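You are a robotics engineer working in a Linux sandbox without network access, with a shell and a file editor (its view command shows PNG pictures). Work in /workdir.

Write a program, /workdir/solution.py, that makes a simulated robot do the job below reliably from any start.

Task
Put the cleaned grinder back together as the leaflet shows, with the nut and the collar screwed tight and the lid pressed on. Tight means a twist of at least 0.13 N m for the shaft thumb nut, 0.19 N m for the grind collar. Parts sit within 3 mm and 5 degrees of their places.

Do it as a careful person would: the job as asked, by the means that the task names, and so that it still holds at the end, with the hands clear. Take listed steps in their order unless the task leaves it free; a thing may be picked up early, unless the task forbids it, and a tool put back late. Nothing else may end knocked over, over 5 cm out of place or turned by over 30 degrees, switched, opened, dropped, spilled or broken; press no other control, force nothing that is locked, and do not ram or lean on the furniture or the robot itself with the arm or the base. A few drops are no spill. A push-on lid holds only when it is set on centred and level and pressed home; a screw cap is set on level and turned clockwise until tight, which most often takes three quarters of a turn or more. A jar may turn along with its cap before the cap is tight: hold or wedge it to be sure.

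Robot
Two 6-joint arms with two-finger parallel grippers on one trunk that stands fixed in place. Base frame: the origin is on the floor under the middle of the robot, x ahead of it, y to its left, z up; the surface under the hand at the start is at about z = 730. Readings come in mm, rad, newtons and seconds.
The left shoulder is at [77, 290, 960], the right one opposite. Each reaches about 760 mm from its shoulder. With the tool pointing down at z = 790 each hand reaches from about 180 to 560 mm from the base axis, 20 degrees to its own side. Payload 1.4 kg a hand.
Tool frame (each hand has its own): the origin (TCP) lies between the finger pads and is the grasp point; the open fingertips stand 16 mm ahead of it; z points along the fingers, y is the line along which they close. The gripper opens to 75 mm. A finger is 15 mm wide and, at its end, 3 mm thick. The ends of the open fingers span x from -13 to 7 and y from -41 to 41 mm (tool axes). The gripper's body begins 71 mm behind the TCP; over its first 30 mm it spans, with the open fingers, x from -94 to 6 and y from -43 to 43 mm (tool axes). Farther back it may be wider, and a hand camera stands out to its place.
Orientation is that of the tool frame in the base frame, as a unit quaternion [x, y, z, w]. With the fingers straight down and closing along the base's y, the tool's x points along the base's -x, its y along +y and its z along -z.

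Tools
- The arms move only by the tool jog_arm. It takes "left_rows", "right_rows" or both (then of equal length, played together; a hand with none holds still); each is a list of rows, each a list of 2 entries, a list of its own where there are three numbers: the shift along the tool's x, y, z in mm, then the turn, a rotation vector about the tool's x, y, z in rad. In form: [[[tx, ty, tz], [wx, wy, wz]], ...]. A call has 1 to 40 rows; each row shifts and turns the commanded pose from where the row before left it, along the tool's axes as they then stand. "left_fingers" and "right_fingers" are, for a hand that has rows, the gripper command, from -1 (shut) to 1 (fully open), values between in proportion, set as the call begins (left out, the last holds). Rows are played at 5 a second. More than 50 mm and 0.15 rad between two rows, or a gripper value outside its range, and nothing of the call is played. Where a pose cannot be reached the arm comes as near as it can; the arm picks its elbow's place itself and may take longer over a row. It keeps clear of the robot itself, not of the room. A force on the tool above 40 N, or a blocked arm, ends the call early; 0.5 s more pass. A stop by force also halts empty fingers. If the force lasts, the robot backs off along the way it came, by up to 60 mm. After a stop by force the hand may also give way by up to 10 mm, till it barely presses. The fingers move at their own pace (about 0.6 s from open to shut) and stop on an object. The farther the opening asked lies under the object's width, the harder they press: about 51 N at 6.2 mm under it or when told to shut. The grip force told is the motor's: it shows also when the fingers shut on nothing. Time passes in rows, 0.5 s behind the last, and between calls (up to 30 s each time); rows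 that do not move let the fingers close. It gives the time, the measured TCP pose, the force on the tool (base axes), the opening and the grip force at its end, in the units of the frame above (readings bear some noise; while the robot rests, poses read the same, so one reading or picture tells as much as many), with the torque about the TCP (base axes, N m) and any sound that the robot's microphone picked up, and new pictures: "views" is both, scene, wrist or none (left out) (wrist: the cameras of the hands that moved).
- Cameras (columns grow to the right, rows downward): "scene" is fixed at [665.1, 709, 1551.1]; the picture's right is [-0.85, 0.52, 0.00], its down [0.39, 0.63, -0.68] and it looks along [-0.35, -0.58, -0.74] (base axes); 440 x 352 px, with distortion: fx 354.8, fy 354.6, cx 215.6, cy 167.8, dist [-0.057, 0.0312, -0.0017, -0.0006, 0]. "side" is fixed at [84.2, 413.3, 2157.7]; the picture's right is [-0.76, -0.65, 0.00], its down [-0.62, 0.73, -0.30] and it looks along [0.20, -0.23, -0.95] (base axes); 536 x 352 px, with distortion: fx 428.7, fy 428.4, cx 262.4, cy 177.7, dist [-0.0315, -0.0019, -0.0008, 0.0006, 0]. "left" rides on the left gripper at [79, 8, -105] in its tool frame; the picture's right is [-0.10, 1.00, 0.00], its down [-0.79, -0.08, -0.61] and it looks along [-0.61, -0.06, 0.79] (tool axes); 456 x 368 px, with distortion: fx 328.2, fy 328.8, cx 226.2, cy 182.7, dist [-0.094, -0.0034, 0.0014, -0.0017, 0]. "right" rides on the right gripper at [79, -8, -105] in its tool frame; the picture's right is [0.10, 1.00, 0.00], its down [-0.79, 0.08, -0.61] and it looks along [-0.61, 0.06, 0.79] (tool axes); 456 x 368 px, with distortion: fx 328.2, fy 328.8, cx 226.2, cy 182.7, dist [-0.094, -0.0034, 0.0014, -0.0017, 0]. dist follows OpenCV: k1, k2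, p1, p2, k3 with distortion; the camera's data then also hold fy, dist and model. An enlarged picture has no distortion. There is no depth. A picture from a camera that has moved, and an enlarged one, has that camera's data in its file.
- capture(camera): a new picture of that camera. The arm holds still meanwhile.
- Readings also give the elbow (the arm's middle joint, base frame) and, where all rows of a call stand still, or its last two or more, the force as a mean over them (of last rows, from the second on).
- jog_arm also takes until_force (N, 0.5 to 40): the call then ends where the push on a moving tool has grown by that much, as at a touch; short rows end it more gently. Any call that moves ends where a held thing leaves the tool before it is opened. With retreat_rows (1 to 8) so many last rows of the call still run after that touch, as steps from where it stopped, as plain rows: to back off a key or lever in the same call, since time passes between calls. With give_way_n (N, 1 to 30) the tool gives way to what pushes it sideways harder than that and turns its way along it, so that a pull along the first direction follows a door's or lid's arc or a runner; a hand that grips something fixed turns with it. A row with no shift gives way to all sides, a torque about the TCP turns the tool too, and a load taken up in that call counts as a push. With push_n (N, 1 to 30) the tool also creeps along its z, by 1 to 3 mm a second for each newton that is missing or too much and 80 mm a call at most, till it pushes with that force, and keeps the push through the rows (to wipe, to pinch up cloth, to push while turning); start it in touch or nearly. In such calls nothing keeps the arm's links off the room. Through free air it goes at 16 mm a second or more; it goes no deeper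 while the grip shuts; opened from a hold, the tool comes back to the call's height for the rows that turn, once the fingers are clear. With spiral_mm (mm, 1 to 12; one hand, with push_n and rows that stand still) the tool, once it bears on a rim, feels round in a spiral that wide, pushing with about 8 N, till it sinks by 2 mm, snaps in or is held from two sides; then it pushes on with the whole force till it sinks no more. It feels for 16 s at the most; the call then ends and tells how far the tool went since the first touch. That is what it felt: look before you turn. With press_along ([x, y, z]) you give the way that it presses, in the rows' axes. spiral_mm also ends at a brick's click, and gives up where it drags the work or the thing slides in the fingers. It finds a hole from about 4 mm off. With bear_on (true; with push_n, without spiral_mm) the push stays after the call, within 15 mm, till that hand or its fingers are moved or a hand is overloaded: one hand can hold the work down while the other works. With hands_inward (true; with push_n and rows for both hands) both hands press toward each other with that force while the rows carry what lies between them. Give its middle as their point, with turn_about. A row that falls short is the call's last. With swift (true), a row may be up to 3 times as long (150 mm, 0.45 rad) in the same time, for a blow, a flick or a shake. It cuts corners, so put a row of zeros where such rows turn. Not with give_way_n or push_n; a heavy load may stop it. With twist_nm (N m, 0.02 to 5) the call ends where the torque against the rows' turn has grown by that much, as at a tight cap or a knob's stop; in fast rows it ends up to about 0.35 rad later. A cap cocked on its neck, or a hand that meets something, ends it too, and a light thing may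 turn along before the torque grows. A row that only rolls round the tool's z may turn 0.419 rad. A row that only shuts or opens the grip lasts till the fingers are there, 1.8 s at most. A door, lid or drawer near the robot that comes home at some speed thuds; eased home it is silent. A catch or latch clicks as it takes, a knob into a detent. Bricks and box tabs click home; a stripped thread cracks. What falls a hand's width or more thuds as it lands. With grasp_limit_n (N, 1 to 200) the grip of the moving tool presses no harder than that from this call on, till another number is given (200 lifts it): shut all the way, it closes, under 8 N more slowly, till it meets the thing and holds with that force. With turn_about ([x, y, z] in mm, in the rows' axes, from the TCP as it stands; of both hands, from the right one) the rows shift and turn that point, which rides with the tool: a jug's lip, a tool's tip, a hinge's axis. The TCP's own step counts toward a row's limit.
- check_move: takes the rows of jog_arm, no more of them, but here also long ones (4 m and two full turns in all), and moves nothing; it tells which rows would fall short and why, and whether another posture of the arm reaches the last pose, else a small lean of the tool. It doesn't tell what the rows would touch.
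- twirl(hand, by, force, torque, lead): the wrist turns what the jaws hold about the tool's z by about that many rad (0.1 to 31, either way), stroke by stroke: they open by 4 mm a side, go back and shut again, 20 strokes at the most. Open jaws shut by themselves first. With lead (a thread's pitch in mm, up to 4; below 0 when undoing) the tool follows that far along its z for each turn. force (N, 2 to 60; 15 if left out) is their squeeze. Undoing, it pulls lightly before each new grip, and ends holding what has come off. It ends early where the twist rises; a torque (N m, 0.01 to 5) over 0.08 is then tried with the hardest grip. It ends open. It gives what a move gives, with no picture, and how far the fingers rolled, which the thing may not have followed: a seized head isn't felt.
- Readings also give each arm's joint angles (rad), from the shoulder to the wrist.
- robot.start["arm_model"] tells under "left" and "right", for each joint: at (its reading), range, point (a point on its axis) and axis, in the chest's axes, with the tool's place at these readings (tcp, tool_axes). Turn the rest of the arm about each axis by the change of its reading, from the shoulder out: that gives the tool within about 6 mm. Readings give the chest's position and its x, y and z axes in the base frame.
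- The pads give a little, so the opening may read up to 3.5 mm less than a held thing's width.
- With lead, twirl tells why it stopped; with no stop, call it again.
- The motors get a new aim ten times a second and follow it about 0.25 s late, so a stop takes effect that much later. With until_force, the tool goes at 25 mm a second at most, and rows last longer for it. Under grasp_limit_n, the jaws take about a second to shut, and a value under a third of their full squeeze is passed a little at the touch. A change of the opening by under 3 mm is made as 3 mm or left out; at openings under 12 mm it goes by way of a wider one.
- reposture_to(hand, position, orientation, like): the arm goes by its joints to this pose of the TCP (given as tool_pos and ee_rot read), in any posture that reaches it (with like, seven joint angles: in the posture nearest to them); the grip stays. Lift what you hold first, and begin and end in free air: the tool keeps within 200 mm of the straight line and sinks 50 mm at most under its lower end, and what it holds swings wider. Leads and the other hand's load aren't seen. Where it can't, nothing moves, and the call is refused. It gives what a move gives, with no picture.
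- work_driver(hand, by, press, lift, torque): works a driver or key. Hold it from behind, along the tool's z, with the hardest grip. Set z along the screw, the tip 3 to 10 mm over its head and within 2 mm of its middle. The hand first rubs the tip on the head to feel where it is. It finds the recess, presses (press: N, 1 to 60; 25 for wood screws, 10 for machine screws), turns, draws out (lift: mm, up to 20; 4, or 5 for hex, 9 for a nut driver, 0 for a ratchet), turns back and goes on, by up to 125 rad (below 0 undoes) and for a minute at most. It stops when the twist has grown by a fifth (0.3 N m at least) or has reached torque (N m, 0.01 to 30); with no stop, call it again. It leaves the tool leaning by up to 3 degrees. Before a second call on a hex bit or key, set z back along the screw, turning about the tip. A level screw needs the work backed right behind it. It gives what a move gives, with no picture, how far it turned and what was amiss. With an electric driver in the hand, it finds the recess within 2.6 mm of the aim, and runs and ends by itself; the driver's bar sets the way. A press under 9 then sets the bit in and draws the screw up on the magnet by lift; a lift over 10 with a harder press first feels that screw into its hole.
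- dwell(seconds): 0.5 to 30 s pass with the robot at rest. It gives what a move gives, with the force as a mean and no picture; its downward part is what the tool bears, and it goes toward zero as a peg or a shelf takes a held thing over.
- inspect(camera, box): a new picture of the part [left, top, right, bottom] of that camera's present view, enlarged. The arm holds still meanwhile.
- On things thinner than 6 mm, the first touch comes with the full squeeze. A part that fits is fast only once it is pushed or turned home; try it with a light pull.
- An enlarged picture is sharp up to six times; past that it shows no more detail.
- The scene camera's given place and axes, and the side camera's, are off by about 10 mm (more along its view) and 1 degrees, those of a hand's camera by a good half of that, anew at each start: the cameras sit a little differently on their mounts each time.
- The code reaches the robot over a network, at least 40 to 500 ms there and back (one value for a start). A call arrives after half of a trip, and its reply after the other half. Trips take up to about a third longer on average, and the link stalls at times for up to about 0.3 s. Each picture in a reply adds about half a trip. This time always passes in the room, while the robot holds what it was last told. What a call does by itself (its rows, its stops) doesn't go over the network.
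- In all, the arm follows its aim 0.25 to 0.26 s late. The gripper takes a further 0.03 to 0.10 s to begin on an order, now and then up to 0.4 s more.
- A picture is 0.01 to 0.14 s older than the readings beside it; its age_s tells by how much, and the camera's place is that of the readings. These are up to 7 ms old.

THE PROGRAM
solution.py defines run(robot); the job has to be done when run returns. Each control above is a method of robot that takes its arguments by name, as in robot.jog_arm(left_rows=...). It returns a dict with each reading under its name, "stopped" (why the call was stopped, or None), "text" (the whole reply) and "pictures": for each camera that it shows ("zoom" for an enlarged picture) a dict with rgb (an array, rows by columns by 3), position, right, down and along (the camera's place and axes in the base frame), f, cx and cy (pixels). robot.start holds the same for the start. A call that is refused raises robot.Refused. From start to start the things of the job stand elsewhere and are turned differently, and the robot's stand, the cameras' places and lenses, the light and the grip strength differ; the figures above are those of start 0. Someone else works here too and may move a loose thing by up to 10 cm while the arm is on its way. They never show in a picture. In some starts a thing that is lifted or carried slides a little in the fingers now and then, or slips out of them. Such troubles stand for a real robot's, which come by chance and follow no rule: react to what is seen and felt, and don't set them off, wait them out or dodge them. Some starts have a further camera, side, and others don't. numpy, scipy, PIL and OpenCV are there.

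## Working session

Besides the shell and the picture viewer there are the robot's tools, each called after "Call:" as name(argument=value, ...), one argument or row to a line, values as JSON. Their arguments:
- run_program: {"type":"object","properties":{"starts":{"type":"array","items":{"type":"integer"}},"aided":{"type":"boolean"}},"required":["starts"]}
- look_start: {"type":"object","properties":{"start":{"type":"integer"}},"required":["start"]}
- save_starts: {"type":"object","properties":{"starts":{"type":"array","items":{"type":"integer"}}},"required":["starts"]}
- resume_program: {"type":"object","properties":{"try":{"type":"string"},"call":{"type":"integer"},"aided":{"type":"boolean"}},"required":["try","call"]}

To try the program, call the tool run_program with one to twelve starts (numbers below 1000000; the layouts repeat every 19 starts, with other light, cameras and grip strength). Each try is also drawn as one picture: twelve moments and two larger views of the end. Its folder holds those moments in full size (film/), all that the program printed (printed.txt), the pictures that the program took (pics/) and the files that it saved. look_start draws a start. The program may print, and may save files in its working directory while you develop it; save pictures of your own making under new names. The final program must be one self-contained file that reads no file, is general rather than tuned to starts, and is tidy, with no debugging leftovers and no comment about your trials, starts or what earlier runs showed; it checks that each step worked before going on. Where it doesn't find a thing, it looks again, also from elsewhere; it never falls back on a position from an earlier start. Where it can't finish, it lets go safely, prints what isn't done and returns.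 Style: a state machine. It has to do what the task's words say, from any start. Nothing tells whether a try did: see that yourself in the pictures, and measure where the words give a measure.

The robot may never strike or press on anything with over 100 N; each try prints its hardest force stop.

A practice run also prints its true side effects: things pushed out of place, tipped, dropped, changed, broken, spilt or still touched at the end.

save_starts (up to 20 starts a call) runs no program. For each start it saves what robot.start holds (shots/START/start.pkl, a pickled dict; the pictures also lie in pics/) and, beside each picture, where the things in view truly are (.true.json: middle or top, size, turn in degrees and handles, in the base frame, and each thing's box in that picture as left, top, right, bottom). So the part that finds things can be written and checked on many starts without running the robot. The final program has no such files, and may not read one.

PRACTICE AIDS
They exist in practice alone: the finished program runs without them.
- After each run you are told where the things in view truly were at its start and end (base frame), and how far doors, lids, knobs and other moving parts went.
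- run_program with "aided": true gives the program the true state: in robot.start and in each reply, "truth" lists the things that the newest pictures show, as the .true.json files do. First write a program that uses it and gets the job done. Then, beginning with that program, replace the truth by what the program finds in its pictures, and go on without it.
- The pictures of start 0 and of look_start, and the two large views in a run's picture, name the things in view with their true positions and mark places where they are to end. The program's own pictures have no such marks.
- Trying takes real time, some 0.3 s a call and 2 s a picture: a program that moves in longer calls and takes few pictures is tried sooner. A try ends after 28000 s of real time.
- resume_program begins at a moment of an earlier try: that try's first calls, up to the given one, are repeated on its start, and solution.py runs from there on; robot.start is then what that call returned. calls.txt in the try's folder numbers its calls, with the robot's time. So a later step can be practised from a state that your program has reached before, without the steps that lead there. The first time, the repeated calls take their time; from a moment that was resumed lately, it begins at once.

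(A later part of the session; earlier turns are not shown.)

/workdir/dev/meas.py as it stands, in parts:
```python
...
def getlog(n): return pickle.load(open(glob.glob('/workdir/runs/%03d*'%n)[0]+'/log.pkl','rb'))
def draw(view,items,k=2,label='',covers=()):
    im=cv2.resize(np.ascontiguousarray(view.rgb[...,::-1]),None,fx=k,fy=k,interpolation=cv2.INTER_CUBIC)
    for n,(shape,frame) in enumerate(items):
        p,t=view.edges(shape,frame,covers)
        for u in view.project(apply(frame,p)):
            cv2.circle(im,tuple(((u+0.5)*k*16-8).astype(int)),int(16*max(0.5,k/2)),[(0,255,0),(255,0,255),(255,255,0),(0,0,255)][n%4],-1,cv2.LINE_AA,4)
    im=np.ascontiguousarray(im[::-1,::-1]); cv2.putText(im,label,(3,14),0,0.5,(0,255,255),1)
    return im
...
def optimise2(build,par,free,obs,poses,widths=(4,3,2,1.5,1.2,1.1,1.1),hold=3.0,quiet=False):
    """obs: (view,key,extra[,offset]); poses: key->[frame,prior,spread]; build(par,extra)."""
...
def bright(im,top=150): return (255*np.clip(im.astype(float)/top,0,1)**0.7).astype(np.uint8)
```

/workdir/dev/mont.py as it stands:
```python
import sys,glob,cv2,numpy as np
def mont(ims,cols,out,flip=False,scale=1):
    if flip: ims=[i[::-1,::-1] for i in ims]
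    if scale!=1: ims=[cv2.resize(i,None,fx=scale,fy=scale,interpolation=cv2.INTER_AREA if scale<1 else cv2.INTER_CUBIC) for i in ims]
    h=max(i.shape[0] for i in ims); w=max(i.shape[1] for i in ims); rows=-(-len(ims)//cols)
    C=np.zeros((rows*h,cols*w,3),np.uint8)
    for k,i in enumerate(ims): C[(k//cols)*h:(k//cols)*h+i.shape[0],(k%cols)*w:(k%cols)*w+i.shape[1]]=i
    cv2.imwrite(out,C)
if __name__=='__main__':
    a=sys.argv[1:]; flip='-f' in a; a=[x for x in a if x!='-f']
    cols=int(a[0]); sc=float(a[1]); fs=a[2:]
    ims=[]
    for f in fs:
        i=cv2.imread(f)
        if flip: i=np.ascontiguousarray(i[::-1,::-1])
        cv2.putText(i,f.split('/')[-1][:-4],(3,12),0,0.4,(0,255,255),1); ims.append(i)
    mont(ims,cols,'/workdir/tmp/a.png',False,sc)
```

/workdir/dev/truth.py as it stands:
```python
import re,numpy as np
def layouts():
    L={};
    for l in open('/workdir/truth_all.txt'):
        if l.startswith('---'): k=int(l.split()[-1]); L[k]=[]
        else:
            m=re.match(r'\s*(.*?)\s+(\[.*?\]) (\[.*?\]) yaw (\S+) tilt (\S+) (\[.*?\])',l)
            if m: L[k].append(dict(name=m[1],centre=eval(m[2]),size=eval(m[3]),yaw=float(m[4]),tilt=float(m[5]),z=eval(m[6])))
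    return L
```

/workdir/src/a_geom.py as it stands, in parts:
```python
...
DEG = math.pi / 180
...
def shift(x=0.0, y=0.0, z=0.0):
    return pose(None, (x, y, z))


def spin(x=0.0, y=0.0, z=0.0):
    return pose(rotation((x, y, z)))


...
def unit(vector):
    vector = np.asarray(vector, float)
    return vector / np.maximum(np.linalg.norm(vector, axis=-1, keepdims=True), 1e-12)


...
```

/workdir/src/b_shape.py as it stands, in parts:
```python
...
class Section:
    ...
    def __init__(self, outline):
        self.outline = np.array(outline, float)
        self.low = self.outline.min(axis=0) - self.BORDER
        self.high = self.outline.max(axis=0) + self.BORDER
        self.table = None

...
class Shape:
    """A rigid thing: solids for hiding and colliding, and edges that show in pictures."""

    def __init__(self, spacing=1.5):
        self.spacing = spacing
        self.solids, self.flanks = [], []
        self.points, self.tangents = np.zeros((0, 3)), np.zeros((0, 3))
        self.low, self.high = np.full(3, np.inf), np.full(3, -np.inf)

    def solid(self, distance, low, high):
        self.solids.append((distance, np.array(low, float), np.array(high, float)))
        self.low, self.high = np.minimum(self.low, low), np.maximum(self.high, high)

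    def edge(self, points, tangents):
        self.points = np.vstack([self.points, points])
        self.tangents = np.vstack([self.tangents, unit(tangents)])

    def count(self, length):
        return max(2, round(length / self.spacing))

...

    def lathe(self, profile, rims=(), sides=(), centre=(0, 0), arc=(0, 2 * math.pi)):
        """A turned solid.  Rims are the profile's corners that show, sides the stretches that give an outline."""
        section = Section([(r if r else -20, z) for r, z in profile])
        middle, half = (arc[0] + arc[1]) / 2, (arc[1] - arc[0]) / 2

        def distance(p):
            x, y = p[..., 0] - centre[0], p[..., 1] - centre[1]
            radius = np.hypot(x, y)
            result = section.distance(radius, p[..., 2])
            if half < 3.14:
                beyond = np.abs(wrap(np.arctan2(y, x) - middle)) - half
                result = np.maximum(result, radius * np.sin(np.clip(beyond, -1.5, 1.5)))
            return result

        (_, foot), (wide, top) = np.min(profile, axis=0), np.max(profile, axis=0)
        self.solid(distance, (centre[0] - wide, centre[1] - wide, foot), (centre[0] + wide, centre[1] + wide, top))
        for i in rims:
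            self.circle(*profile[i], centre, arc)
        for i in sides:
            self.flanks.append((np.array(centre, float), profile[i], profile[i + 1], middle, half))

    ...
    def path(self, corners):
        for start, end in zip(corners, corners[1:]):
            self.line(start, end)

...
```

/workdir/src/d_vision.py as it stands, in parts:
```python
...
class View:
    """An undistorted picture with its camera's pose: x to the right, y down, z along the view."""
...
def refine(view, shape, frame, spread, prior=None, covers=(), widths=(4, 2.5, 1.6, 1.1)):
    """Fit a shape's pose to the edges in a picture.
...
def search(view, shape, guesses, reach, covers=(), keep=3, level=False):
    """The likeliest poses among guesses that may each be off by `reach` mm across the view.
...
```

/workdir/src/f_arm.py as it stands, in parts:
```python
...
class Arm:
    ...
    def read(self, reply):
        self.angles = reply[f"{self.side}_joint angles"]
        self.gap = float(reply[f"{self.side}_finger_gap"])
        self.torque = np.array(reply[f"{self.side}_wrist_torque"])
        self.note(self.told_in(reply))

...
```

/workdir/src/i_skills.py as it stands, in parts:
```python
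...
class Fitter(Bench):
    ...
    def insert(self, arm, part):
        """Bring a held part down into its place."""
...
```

View /workdir/tmp/a.png

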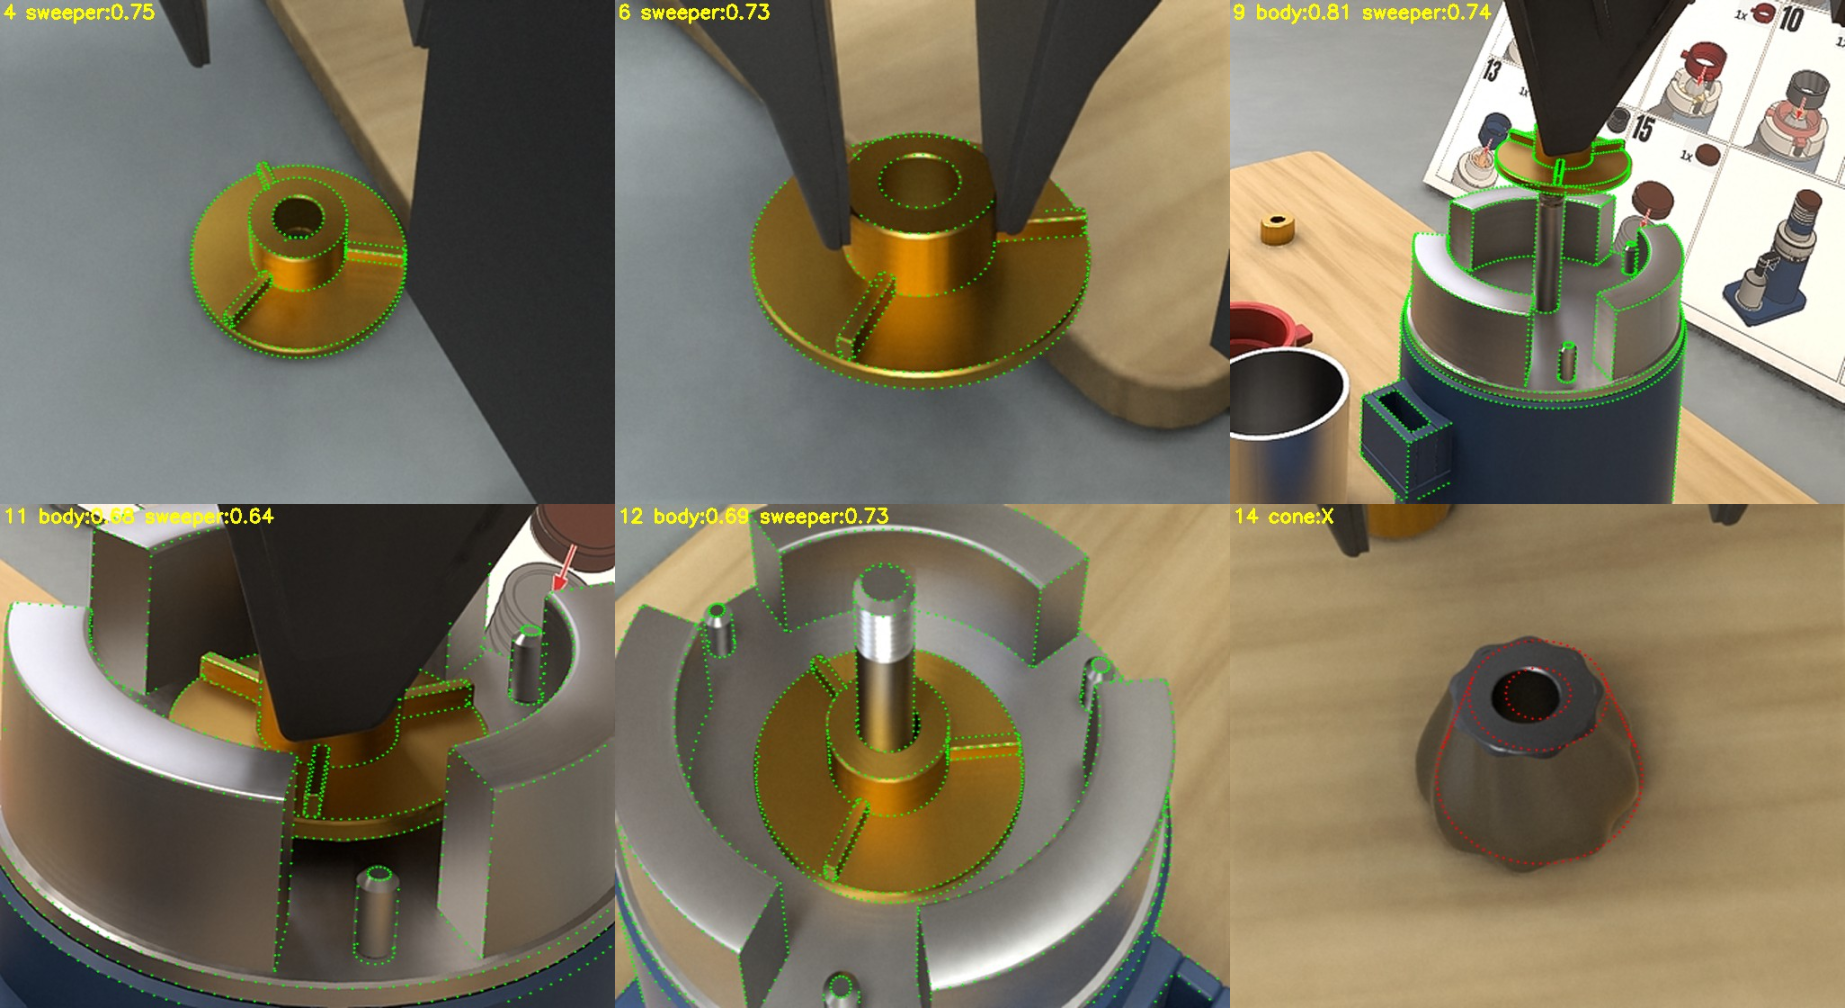

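```bash
cd /workdir; cat dev/plotlay.py; python3 - <<'E'
import sys; sys.path.insert(0,'dev')
from truth import *
L=layouts()
for k,l in L.items():
    b=[t for t in l if 'body' in t['name']][0]; y=np.radians(b['yaw']-90); s=np.array(b['centre'][:2])-38.7*np.array([np.cos(y),np.sin(y)])
    sp=[t for t in l if 'spacer' in t['name']]; bd=np.array(sp[0]['centre'][:2])+(20,-375) if sp else None
    print(k,'shaft',s.round(),'yaw',round(b['yaw']-90),'tilt',b['tilt'],'RL %.0f RR %.0f'%(np.hypot(*(s-(60,300))),np.hypot(*(s-(60,-300)))),'board',bd, sp[0]['centre'][2] if sp else '', 'tilted:',[(t['name'].split()[-1],t['tilt']) for t in l if t['tilt']>2 and 'body' not in t['name']])
E
python3 dev/plotlay.py
```

```text
import sys,cv2,numpy as np
sys.path.insert(0,'/workdir/dev')
from truth import layouts
L=layouts(); ims=[]
S=0.27
for k in range(19):
    im=np.full((170,370,3),255,np.uint8)
    P=lambda x,y:(int(185-y*S),int(170-(x-130)*S))
    for s in (1,-1):
        for r in (460,560): cv2.circle(im,P(60,300*s),int(r*S),(220,220,220),1)
    for t in L[k]:
        x,y,z=t['centre']; n=t['name']
        if 'body' in n:
            a=np.radians(t['yaw']-90); u=np.array([np.cos(a),np.sin(a)]); v=np.array([-u[1],u[0]]); c=np.array([x,y])
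            cv2.polylines(im,[np.array([P(*(c+u*i*90+v*j*55)) for i,j in ((1,1),(1,-1),(-1,-1),(-1,1))])],True,(255,0,0) if t['tilt']<1 else (0,0,255),1)
            cv2.circle(im,P(*(c-u*38.7)),int(42*S),(255,0,0),-1)
        elif 'spacer' in n:
            cv2.rectangle(im,P(x+20-160,y-375-420),P(x+20+160,y-375+420),(0,160,200),1); cv2.circle(im,P(x,y),2,(0,0,0),-1)
        else:
            col=(0,0,255) if t['tilt']>1 else (0,0,0)
            if 'chute' in n: col=(0,180,0)
            cv2.circle(im,P(x,y),max(1,int(t['size'][0]/2*S)),col,-1 if 'chute' in n else 1)
    cv2.putText(im,str(k),(3,14),0,0.5,(0,0,0),1); cv2.rectangle(im,(0,0),(369,169),(0,0,0),1); ims.append(im)
ims.append(ims[0]*0+255)
cv2.imwrite('/workdir/tmp/a.png',np.vstack([np.hstack(ims[i:i+4]) for i in range(0,20,4)]))
0 shaft [450.  10.] yaw -8 tilt 0.0 RL 486 RR 498 board [434  -7] 750 tilted: [('chute', 23.0), ('burr', 26.0)]
1 shaft [467. -77.] yaw -5 tilt 0.0 RL 555 RR 465 board [497 -56] 750 tilted: [('chute', 23.0), ('guard', 21.0)]
2 shaft [373. -28.] yaw -195 tilt 4.0 RL 454 RR 415 board [450  -5] 750 tilted: [('chute', 90.0)]
3 shaft [325.  80.] yaw -176 tilt 4.0 RL 344 RR 463 board [400  95] 750 tilted: [('burr', 26.0), ('chute', 23.0)]
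4 shaft [580. -33.] yaw -204 tilt 0.0 RL 618 RR 585 board [550  -5] 750 tilted: [('chute', 3.0)]
5 shaft [516.  45.] yaw -180 tilt 0.0 RL 522 RR 572 board [500  45] 750 tilted: [('chute', 90.0), ('burr', 14.0)]
6 shaft [ 567. -164.] yaw -144 tilt 4.0 RL 688 RR 525 board [ 400 -105] 750 tilted: [('burr', 30.0), ('chute', 4.0)]
7 shaft [352. -21.] yaw -181 tilt 0.0 RL 433 RR 404 board [345 -20] 750 tilted: [('chute', 23.0)]
8 shaft [562.   7.] yaw -82 tilt 7.0 RL 581 RR 588 board [400  45] 750 tilted: [('sweeper', 22.0), ('chute', 90.0)]
9 shaft [ 466. -105.] yaw -180 tilt 0.0 RL 573 RR 450 board [ 450 -105] 750 tilted: [('chute', 90.0), ('burr', 16.0), ('bellows', 23.0)]
10 shaft [516.  -5.] yaw -180 tilt 0.0 RL 548 RR 543 board [500  -5] 750 tilted: [('sweeper', 26.0), ('chute', 90.0), ('guard', 25.0), ('bellows', 21.0)]
11 shaft [416.  -5.] yaw -180 tilt 0.0 RL 469 RR 462 board [400  -5] 750 tilted: [('sweeper', 15.0), ('chute', 23.0), ('guard', 20.0)]
12 shaft [ 243. -135.] yaw -4 tilt 0.0 RL 472 RR 246 board [ 356 -108] 750 tilted: [('hopper', 23.0), ('chute', 90.0), ('guard', 21.0), ('burr', 19.0)]
13 shaft [394.  25.] yaw -3 tilt 0.0 RL 433 RR 466 board [350  -5] 750 tilted: [('burr', 21.0), ('chute', 23.0), ('burr', 22.0)]
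14 shaft [357.  80.] yaw -200 tilt 0.0 RL 370 RR 482 board [400  95] 750 tilted: [('burr', 38.0), ('chute', 23.0)]
15 shaft [473.  99.] yaw -179 tilt 0.0 RL 459 RR 574 board [449  98] 750 tilted: [('sweeper', 28.0), ('chute', 4.0)]
16 shaft [443.   2.] yaw -83 tilt 0.0 RL 485 RR 488 board [495  23] 750 tilted: [('collar', 11.0), ('chute', 90.0)]
17 shaft [521. -58.] yaw -212 tilt 8.0 RL 583 RR 521 board [390  -1] 750 tilted: [('burr', 22.0), ('chute', 90.0)]
18 shaft [416.  -5.] yaw -180 tilt 0.0 RL 469 RR 462 board [400  -5] 750 tilted: [('hopper', 20.0), ('burr', 24.0), ('chute', 23.0), ('guard', 20.0), ('burr', 20.0)]
```

View /workdir/tmp/a.png

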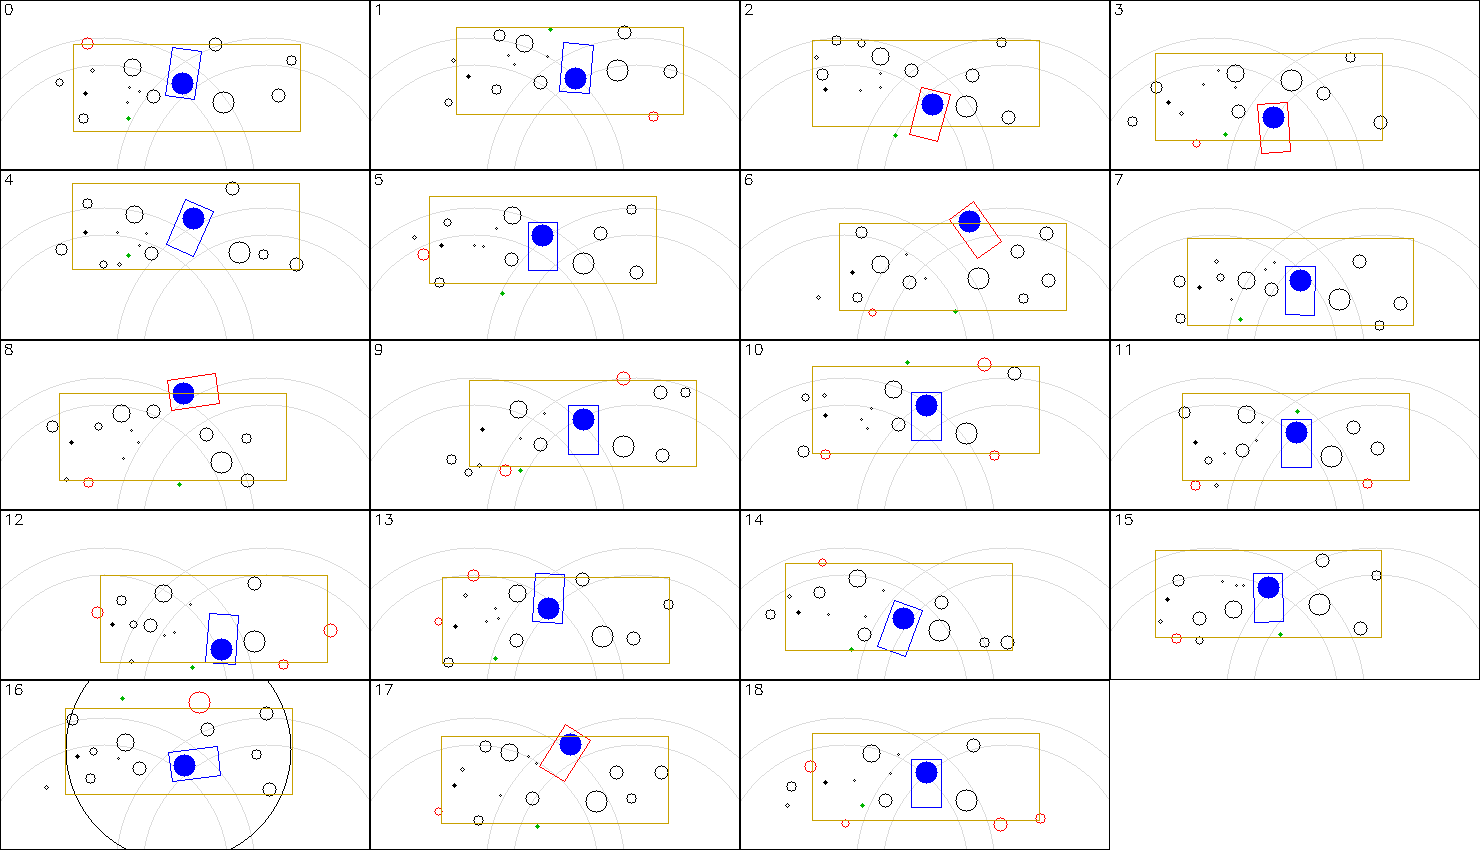

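```bash
cd /workdir; cat > dev/t.py <<'E'
exec(open('/workdir/dev/meas.py').read())
ims=[]
for n,i in ((8,17),(8,19),(8,21),(8,23)):
    e=getlog(n)[i]; ims.append(bright(e['pic']['rgb'][::-1,::-1,::-1],200))
e=[e for e in pickle.load(open('runs/019_start7/log.pkl','rb')) if e['n']==14][0]; ims.append(bright(e['pic']['rgb'][::-1,::-1,::-1],200))
e=getlog(8)[9]; ims.append(bright(e['pic']['rgb'][::-1,::-1,::-1],200))
mont(ims,3,'tmp/a.png',False,1.3)
E
python3 dev/t.py
```

```text
(no output)
```

View /workdir/tmp/a.png

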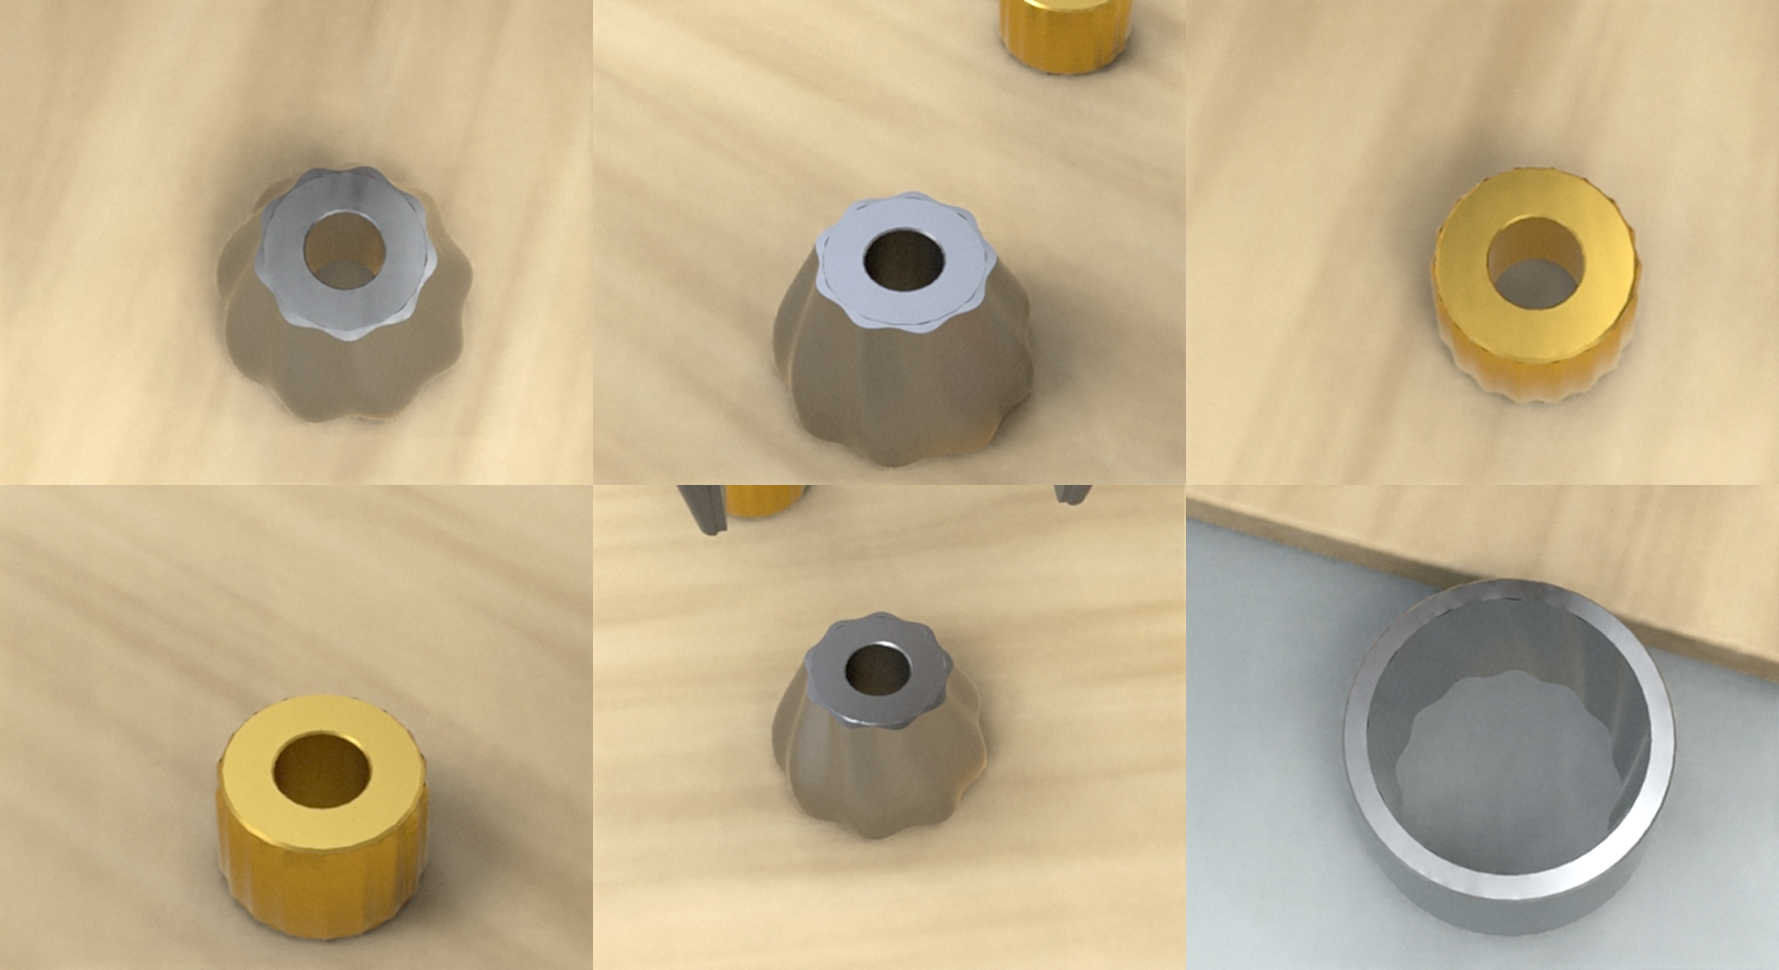

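```bash
cd /workdir; python3 - <<'E'
import re
s=open('src/b_shape.py').read()
s=s.replace('''    def __init__(self, spacing=1.5):
        self.spacing = spacing
''','''    def __init__(self, spacing=1.5, period=0.0):
        self.spacing, self.period = spacing, period
''')
s=s.replace('''    """A rigid thing: solids for hiding and colliding, and edges that show in pictures."""''','''    """A rigid thing: solids for hiding and colliding, and edges that show in pictures.

    It looks the same after a turn by `period` about its z; 0 stands for any turn.
    """''')
s=s.replace('''    def lathe(self''','''    def fluted(self, radius, depth, lobes, z):
        n = self.count(2 * math.pi * radius)
        angles = np.arange(n) / n * 2 * math.pi
        radii = radius + depth * np.cos(lobes * angles)
        points = np.c_[radii * np.cos(angles), radii * np.sin(angles), np.full(n, z)]
        self.edge(points, np.roll(points, -1, axis=0) - np.roll(points, 1, axis=0))

    def lathe(self''')
open('src/b_shape.py','w').write(s)
E
cat > dev/t.py <<'E'
exec(open('/workdir/dev/meas.py').read())
def cone(p,extra=None):
    S=Shape(0.8); S.lathe([(p['ri'],0),(p['rb'],0),(p['rt'],17),(p['ri'],17)],rims=(0,3),sides=())
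    S.fluted(p['rb'],p['ab'],9,p['z0']); S.fluted(p['rt'],p['at'],9,17); S.solids=[]; S.lathe([(p['ri'],0),(p['rb']-0.5,0),(p['rt']-0.3,17),(p['ri'],17)]); return S
par=dict(ri=4.3,rb=14.2,ab=0.7,rt=9.2,at=0.45,z0=0)
obs=[];poses={}
E=[getlog(8)[17],getlog(8)[19],[e for e in pickle.load(open('runs/019_start7/log.pkl','rb')) if e['n']==14][0]]
S=cone(par)
for i,e in enumerate(E):
    v=View(e['pic']); t=[t for t in e['truth'] if t['name']=='cone burr'][0]
    F=shift(*t['centre'])@shift(z=-8.5)
    g=search(v,S,[shift(*(unit(F[:3,3]-v.eye)*d))@F@spin(z=y*DEG) for d in (-20,-10,0,10,20) for y in range(0,40,8)],30,keep=8)
    f=max([refine(v,S,x,[20,20,20,.03,.03,.2],widths=(8,5,3,2)) for x in g],key=lambda f:f.score)
    obs.append((v,i,None)); poses[i]=[f.frame,f.frame,[20,20,20,.03,.03,.2]]
par=optimise2(cone,par,list(par),obs,poses,widths=(5,4,3,2,2,1.5,1.2),hold={'*':1,'z0':0.1})
mont([draw(v,[(cone(par),poses[k][0])],1.4) for v,k,x in obs],3,'tmp/a.png')
E
python3 dev/t.py
```

```text
scores [0.57 0.56 0.62]
ri=4.51(0.05) rb=15.04(0.13) ab=0.43(0.03) rt=9.72(0.09) at=0.39(0.02) z0=-0.01(0.10)
```

View /workdir/tmp/a.png

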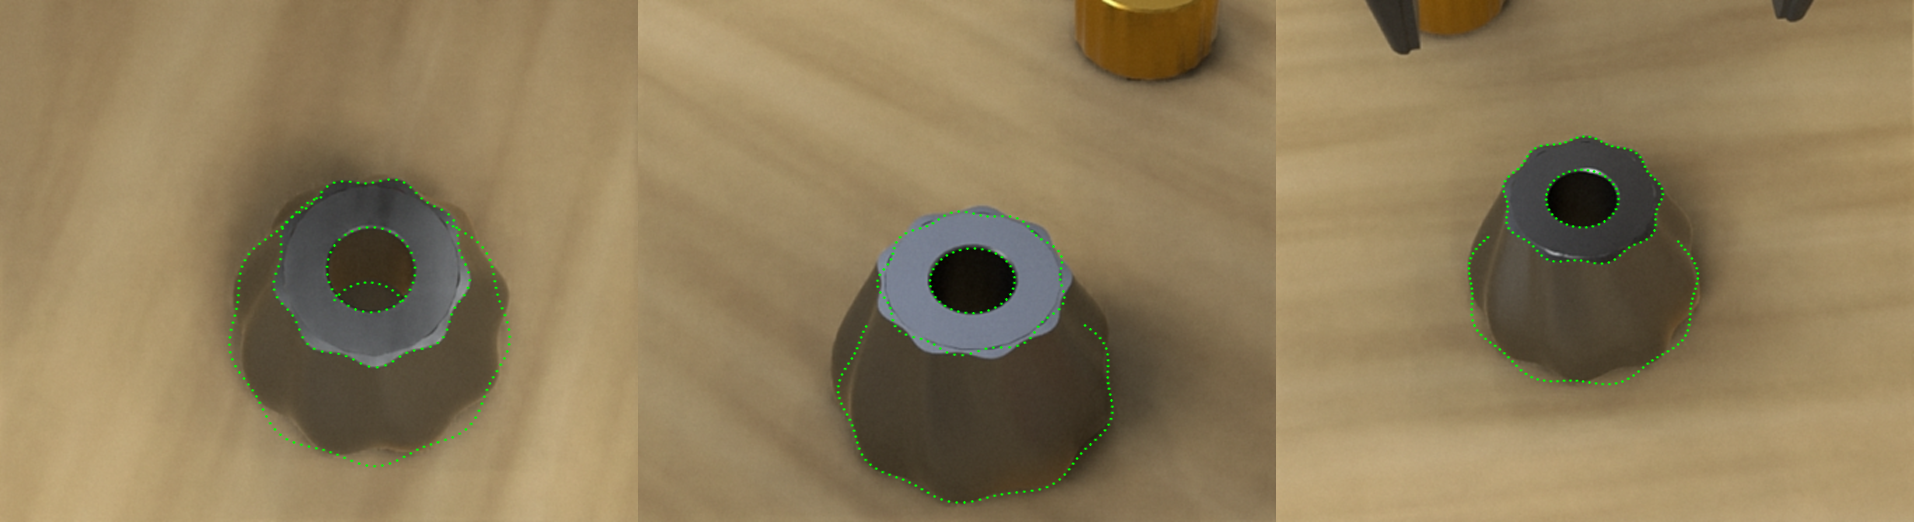

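```bash
cd /workdir; sed -i 's/def fluted(self, radius, depth, lobes, z):/def fluted(self, radius, depth, lobes, z, phase=0.0):/; s/np.cos(lobes \* angles)/np.cos(lobes * angles + phase)/' src/b_shape.py
sed -i "s/S.fluted(p\['rb'\],p\['ab'\],9,p\['z0'\])/S.fluted(p['rb'],p['ab'],9,p['z0'],p['ph'])/; s/z0=0)/z0=0,ph=3.14)/" dev/t.py; python3 dev/t.py
```

```text
scores [0.64 0.7  0.71]
ri=4.55(0.04) rb=15.25(0.13) ab=0.66(0.02) rt=10.10(0.09) at=0.42(0.02) z0=0.07(0.10) ph=3.34(0.06)
```

View /workdir/tmp/a.png

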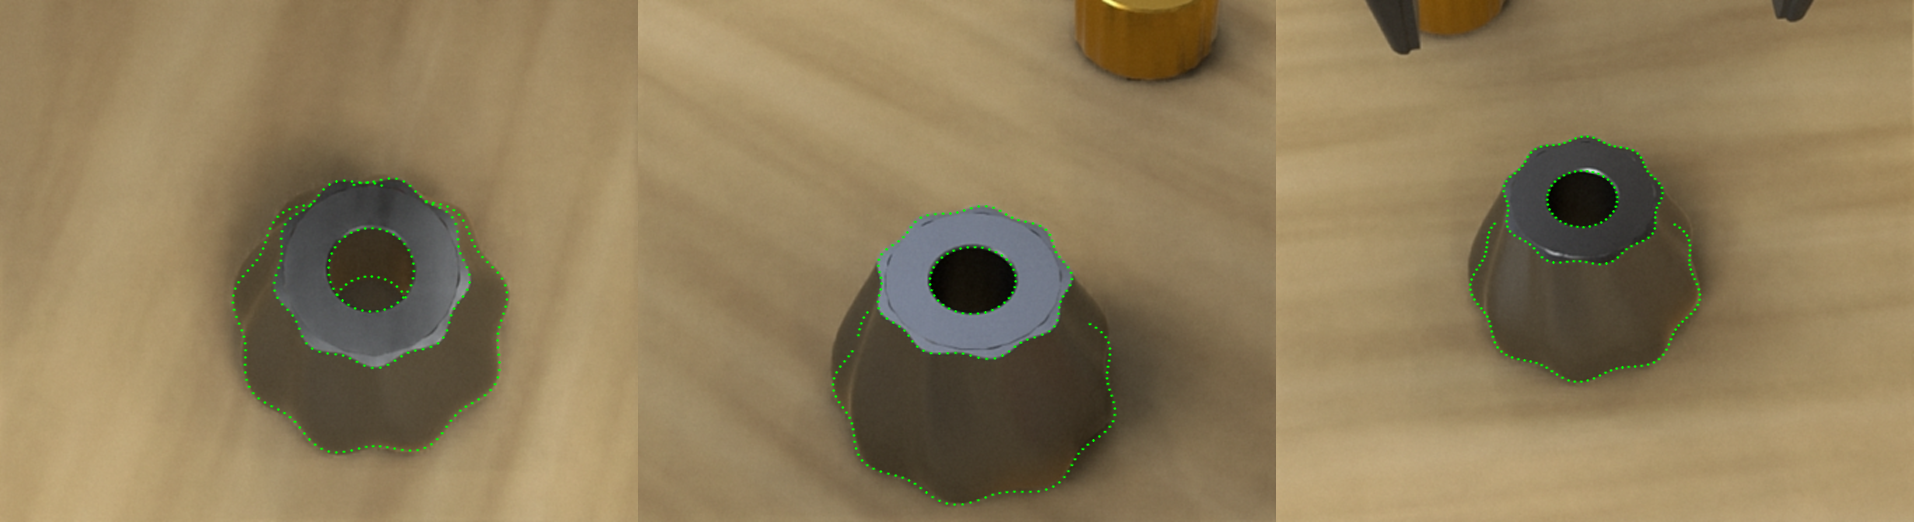

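```bash
cd /workdir; cut -c1-150 runs/019_start7/calls.txt | head -45; grep -n "check_move" runs/019_start11/calls.txt | head -3 | cut -c1-100; tail -3 runs/019_start11/printed.txt; tail -2 runs/019_start11/calls.txt | cut -c1-100
```

```text
1 3.1 s jog_arm
2 7.0 s jog_arm
3 7.1 s inspect
4 13.8 s check_move
5 14.0 s check_move
6 14.4 s check_move
7 17.9 s jog_arm
8 18.1 s inspect
9 18.8 s check_move
10 19.0 s check_move
11 19.2 s check_move
12 20.9 s jog_arm
13 23.1 s jog_arm
14 23.3 s inspect
15 26.1 s jog_arm
16 27.2 s jog_arm
17 28.8 s jog_arm
18 29.0 s inspect
19 29.4 s check_move
20 33.3 s jog_arm
21 33.5 s inspect
22 34.5 s check_move
23 37.8 s jog_arm
24 39.9 s jog_arm
25 40.1 s inspect
26 40.7 s inspect
27 46.2 s jog_arm
28 46.4 s inspect
29 47.2 s inspect
30 48.6 s jog_arm
31 50.7 s jog_arm
32 50.9 s inspect
33 51.6 s inspect
34 55.3 s jog_arm
35 55.5 s inspect
4:4 13.6 s check_move
5:5 13.9 s check_move
6:6 14.0 s check_move
   pic7 l sweeper FAIL moved(cam) [0. 0. 0.] err [ 2.5 -0.6  5. ] tilt 0.4/4
SETBACK the sweeper is not in the fingers as it was
[c21 t33 r38]
20 33.0 s jog_arm
21 33.1 s inspect
```

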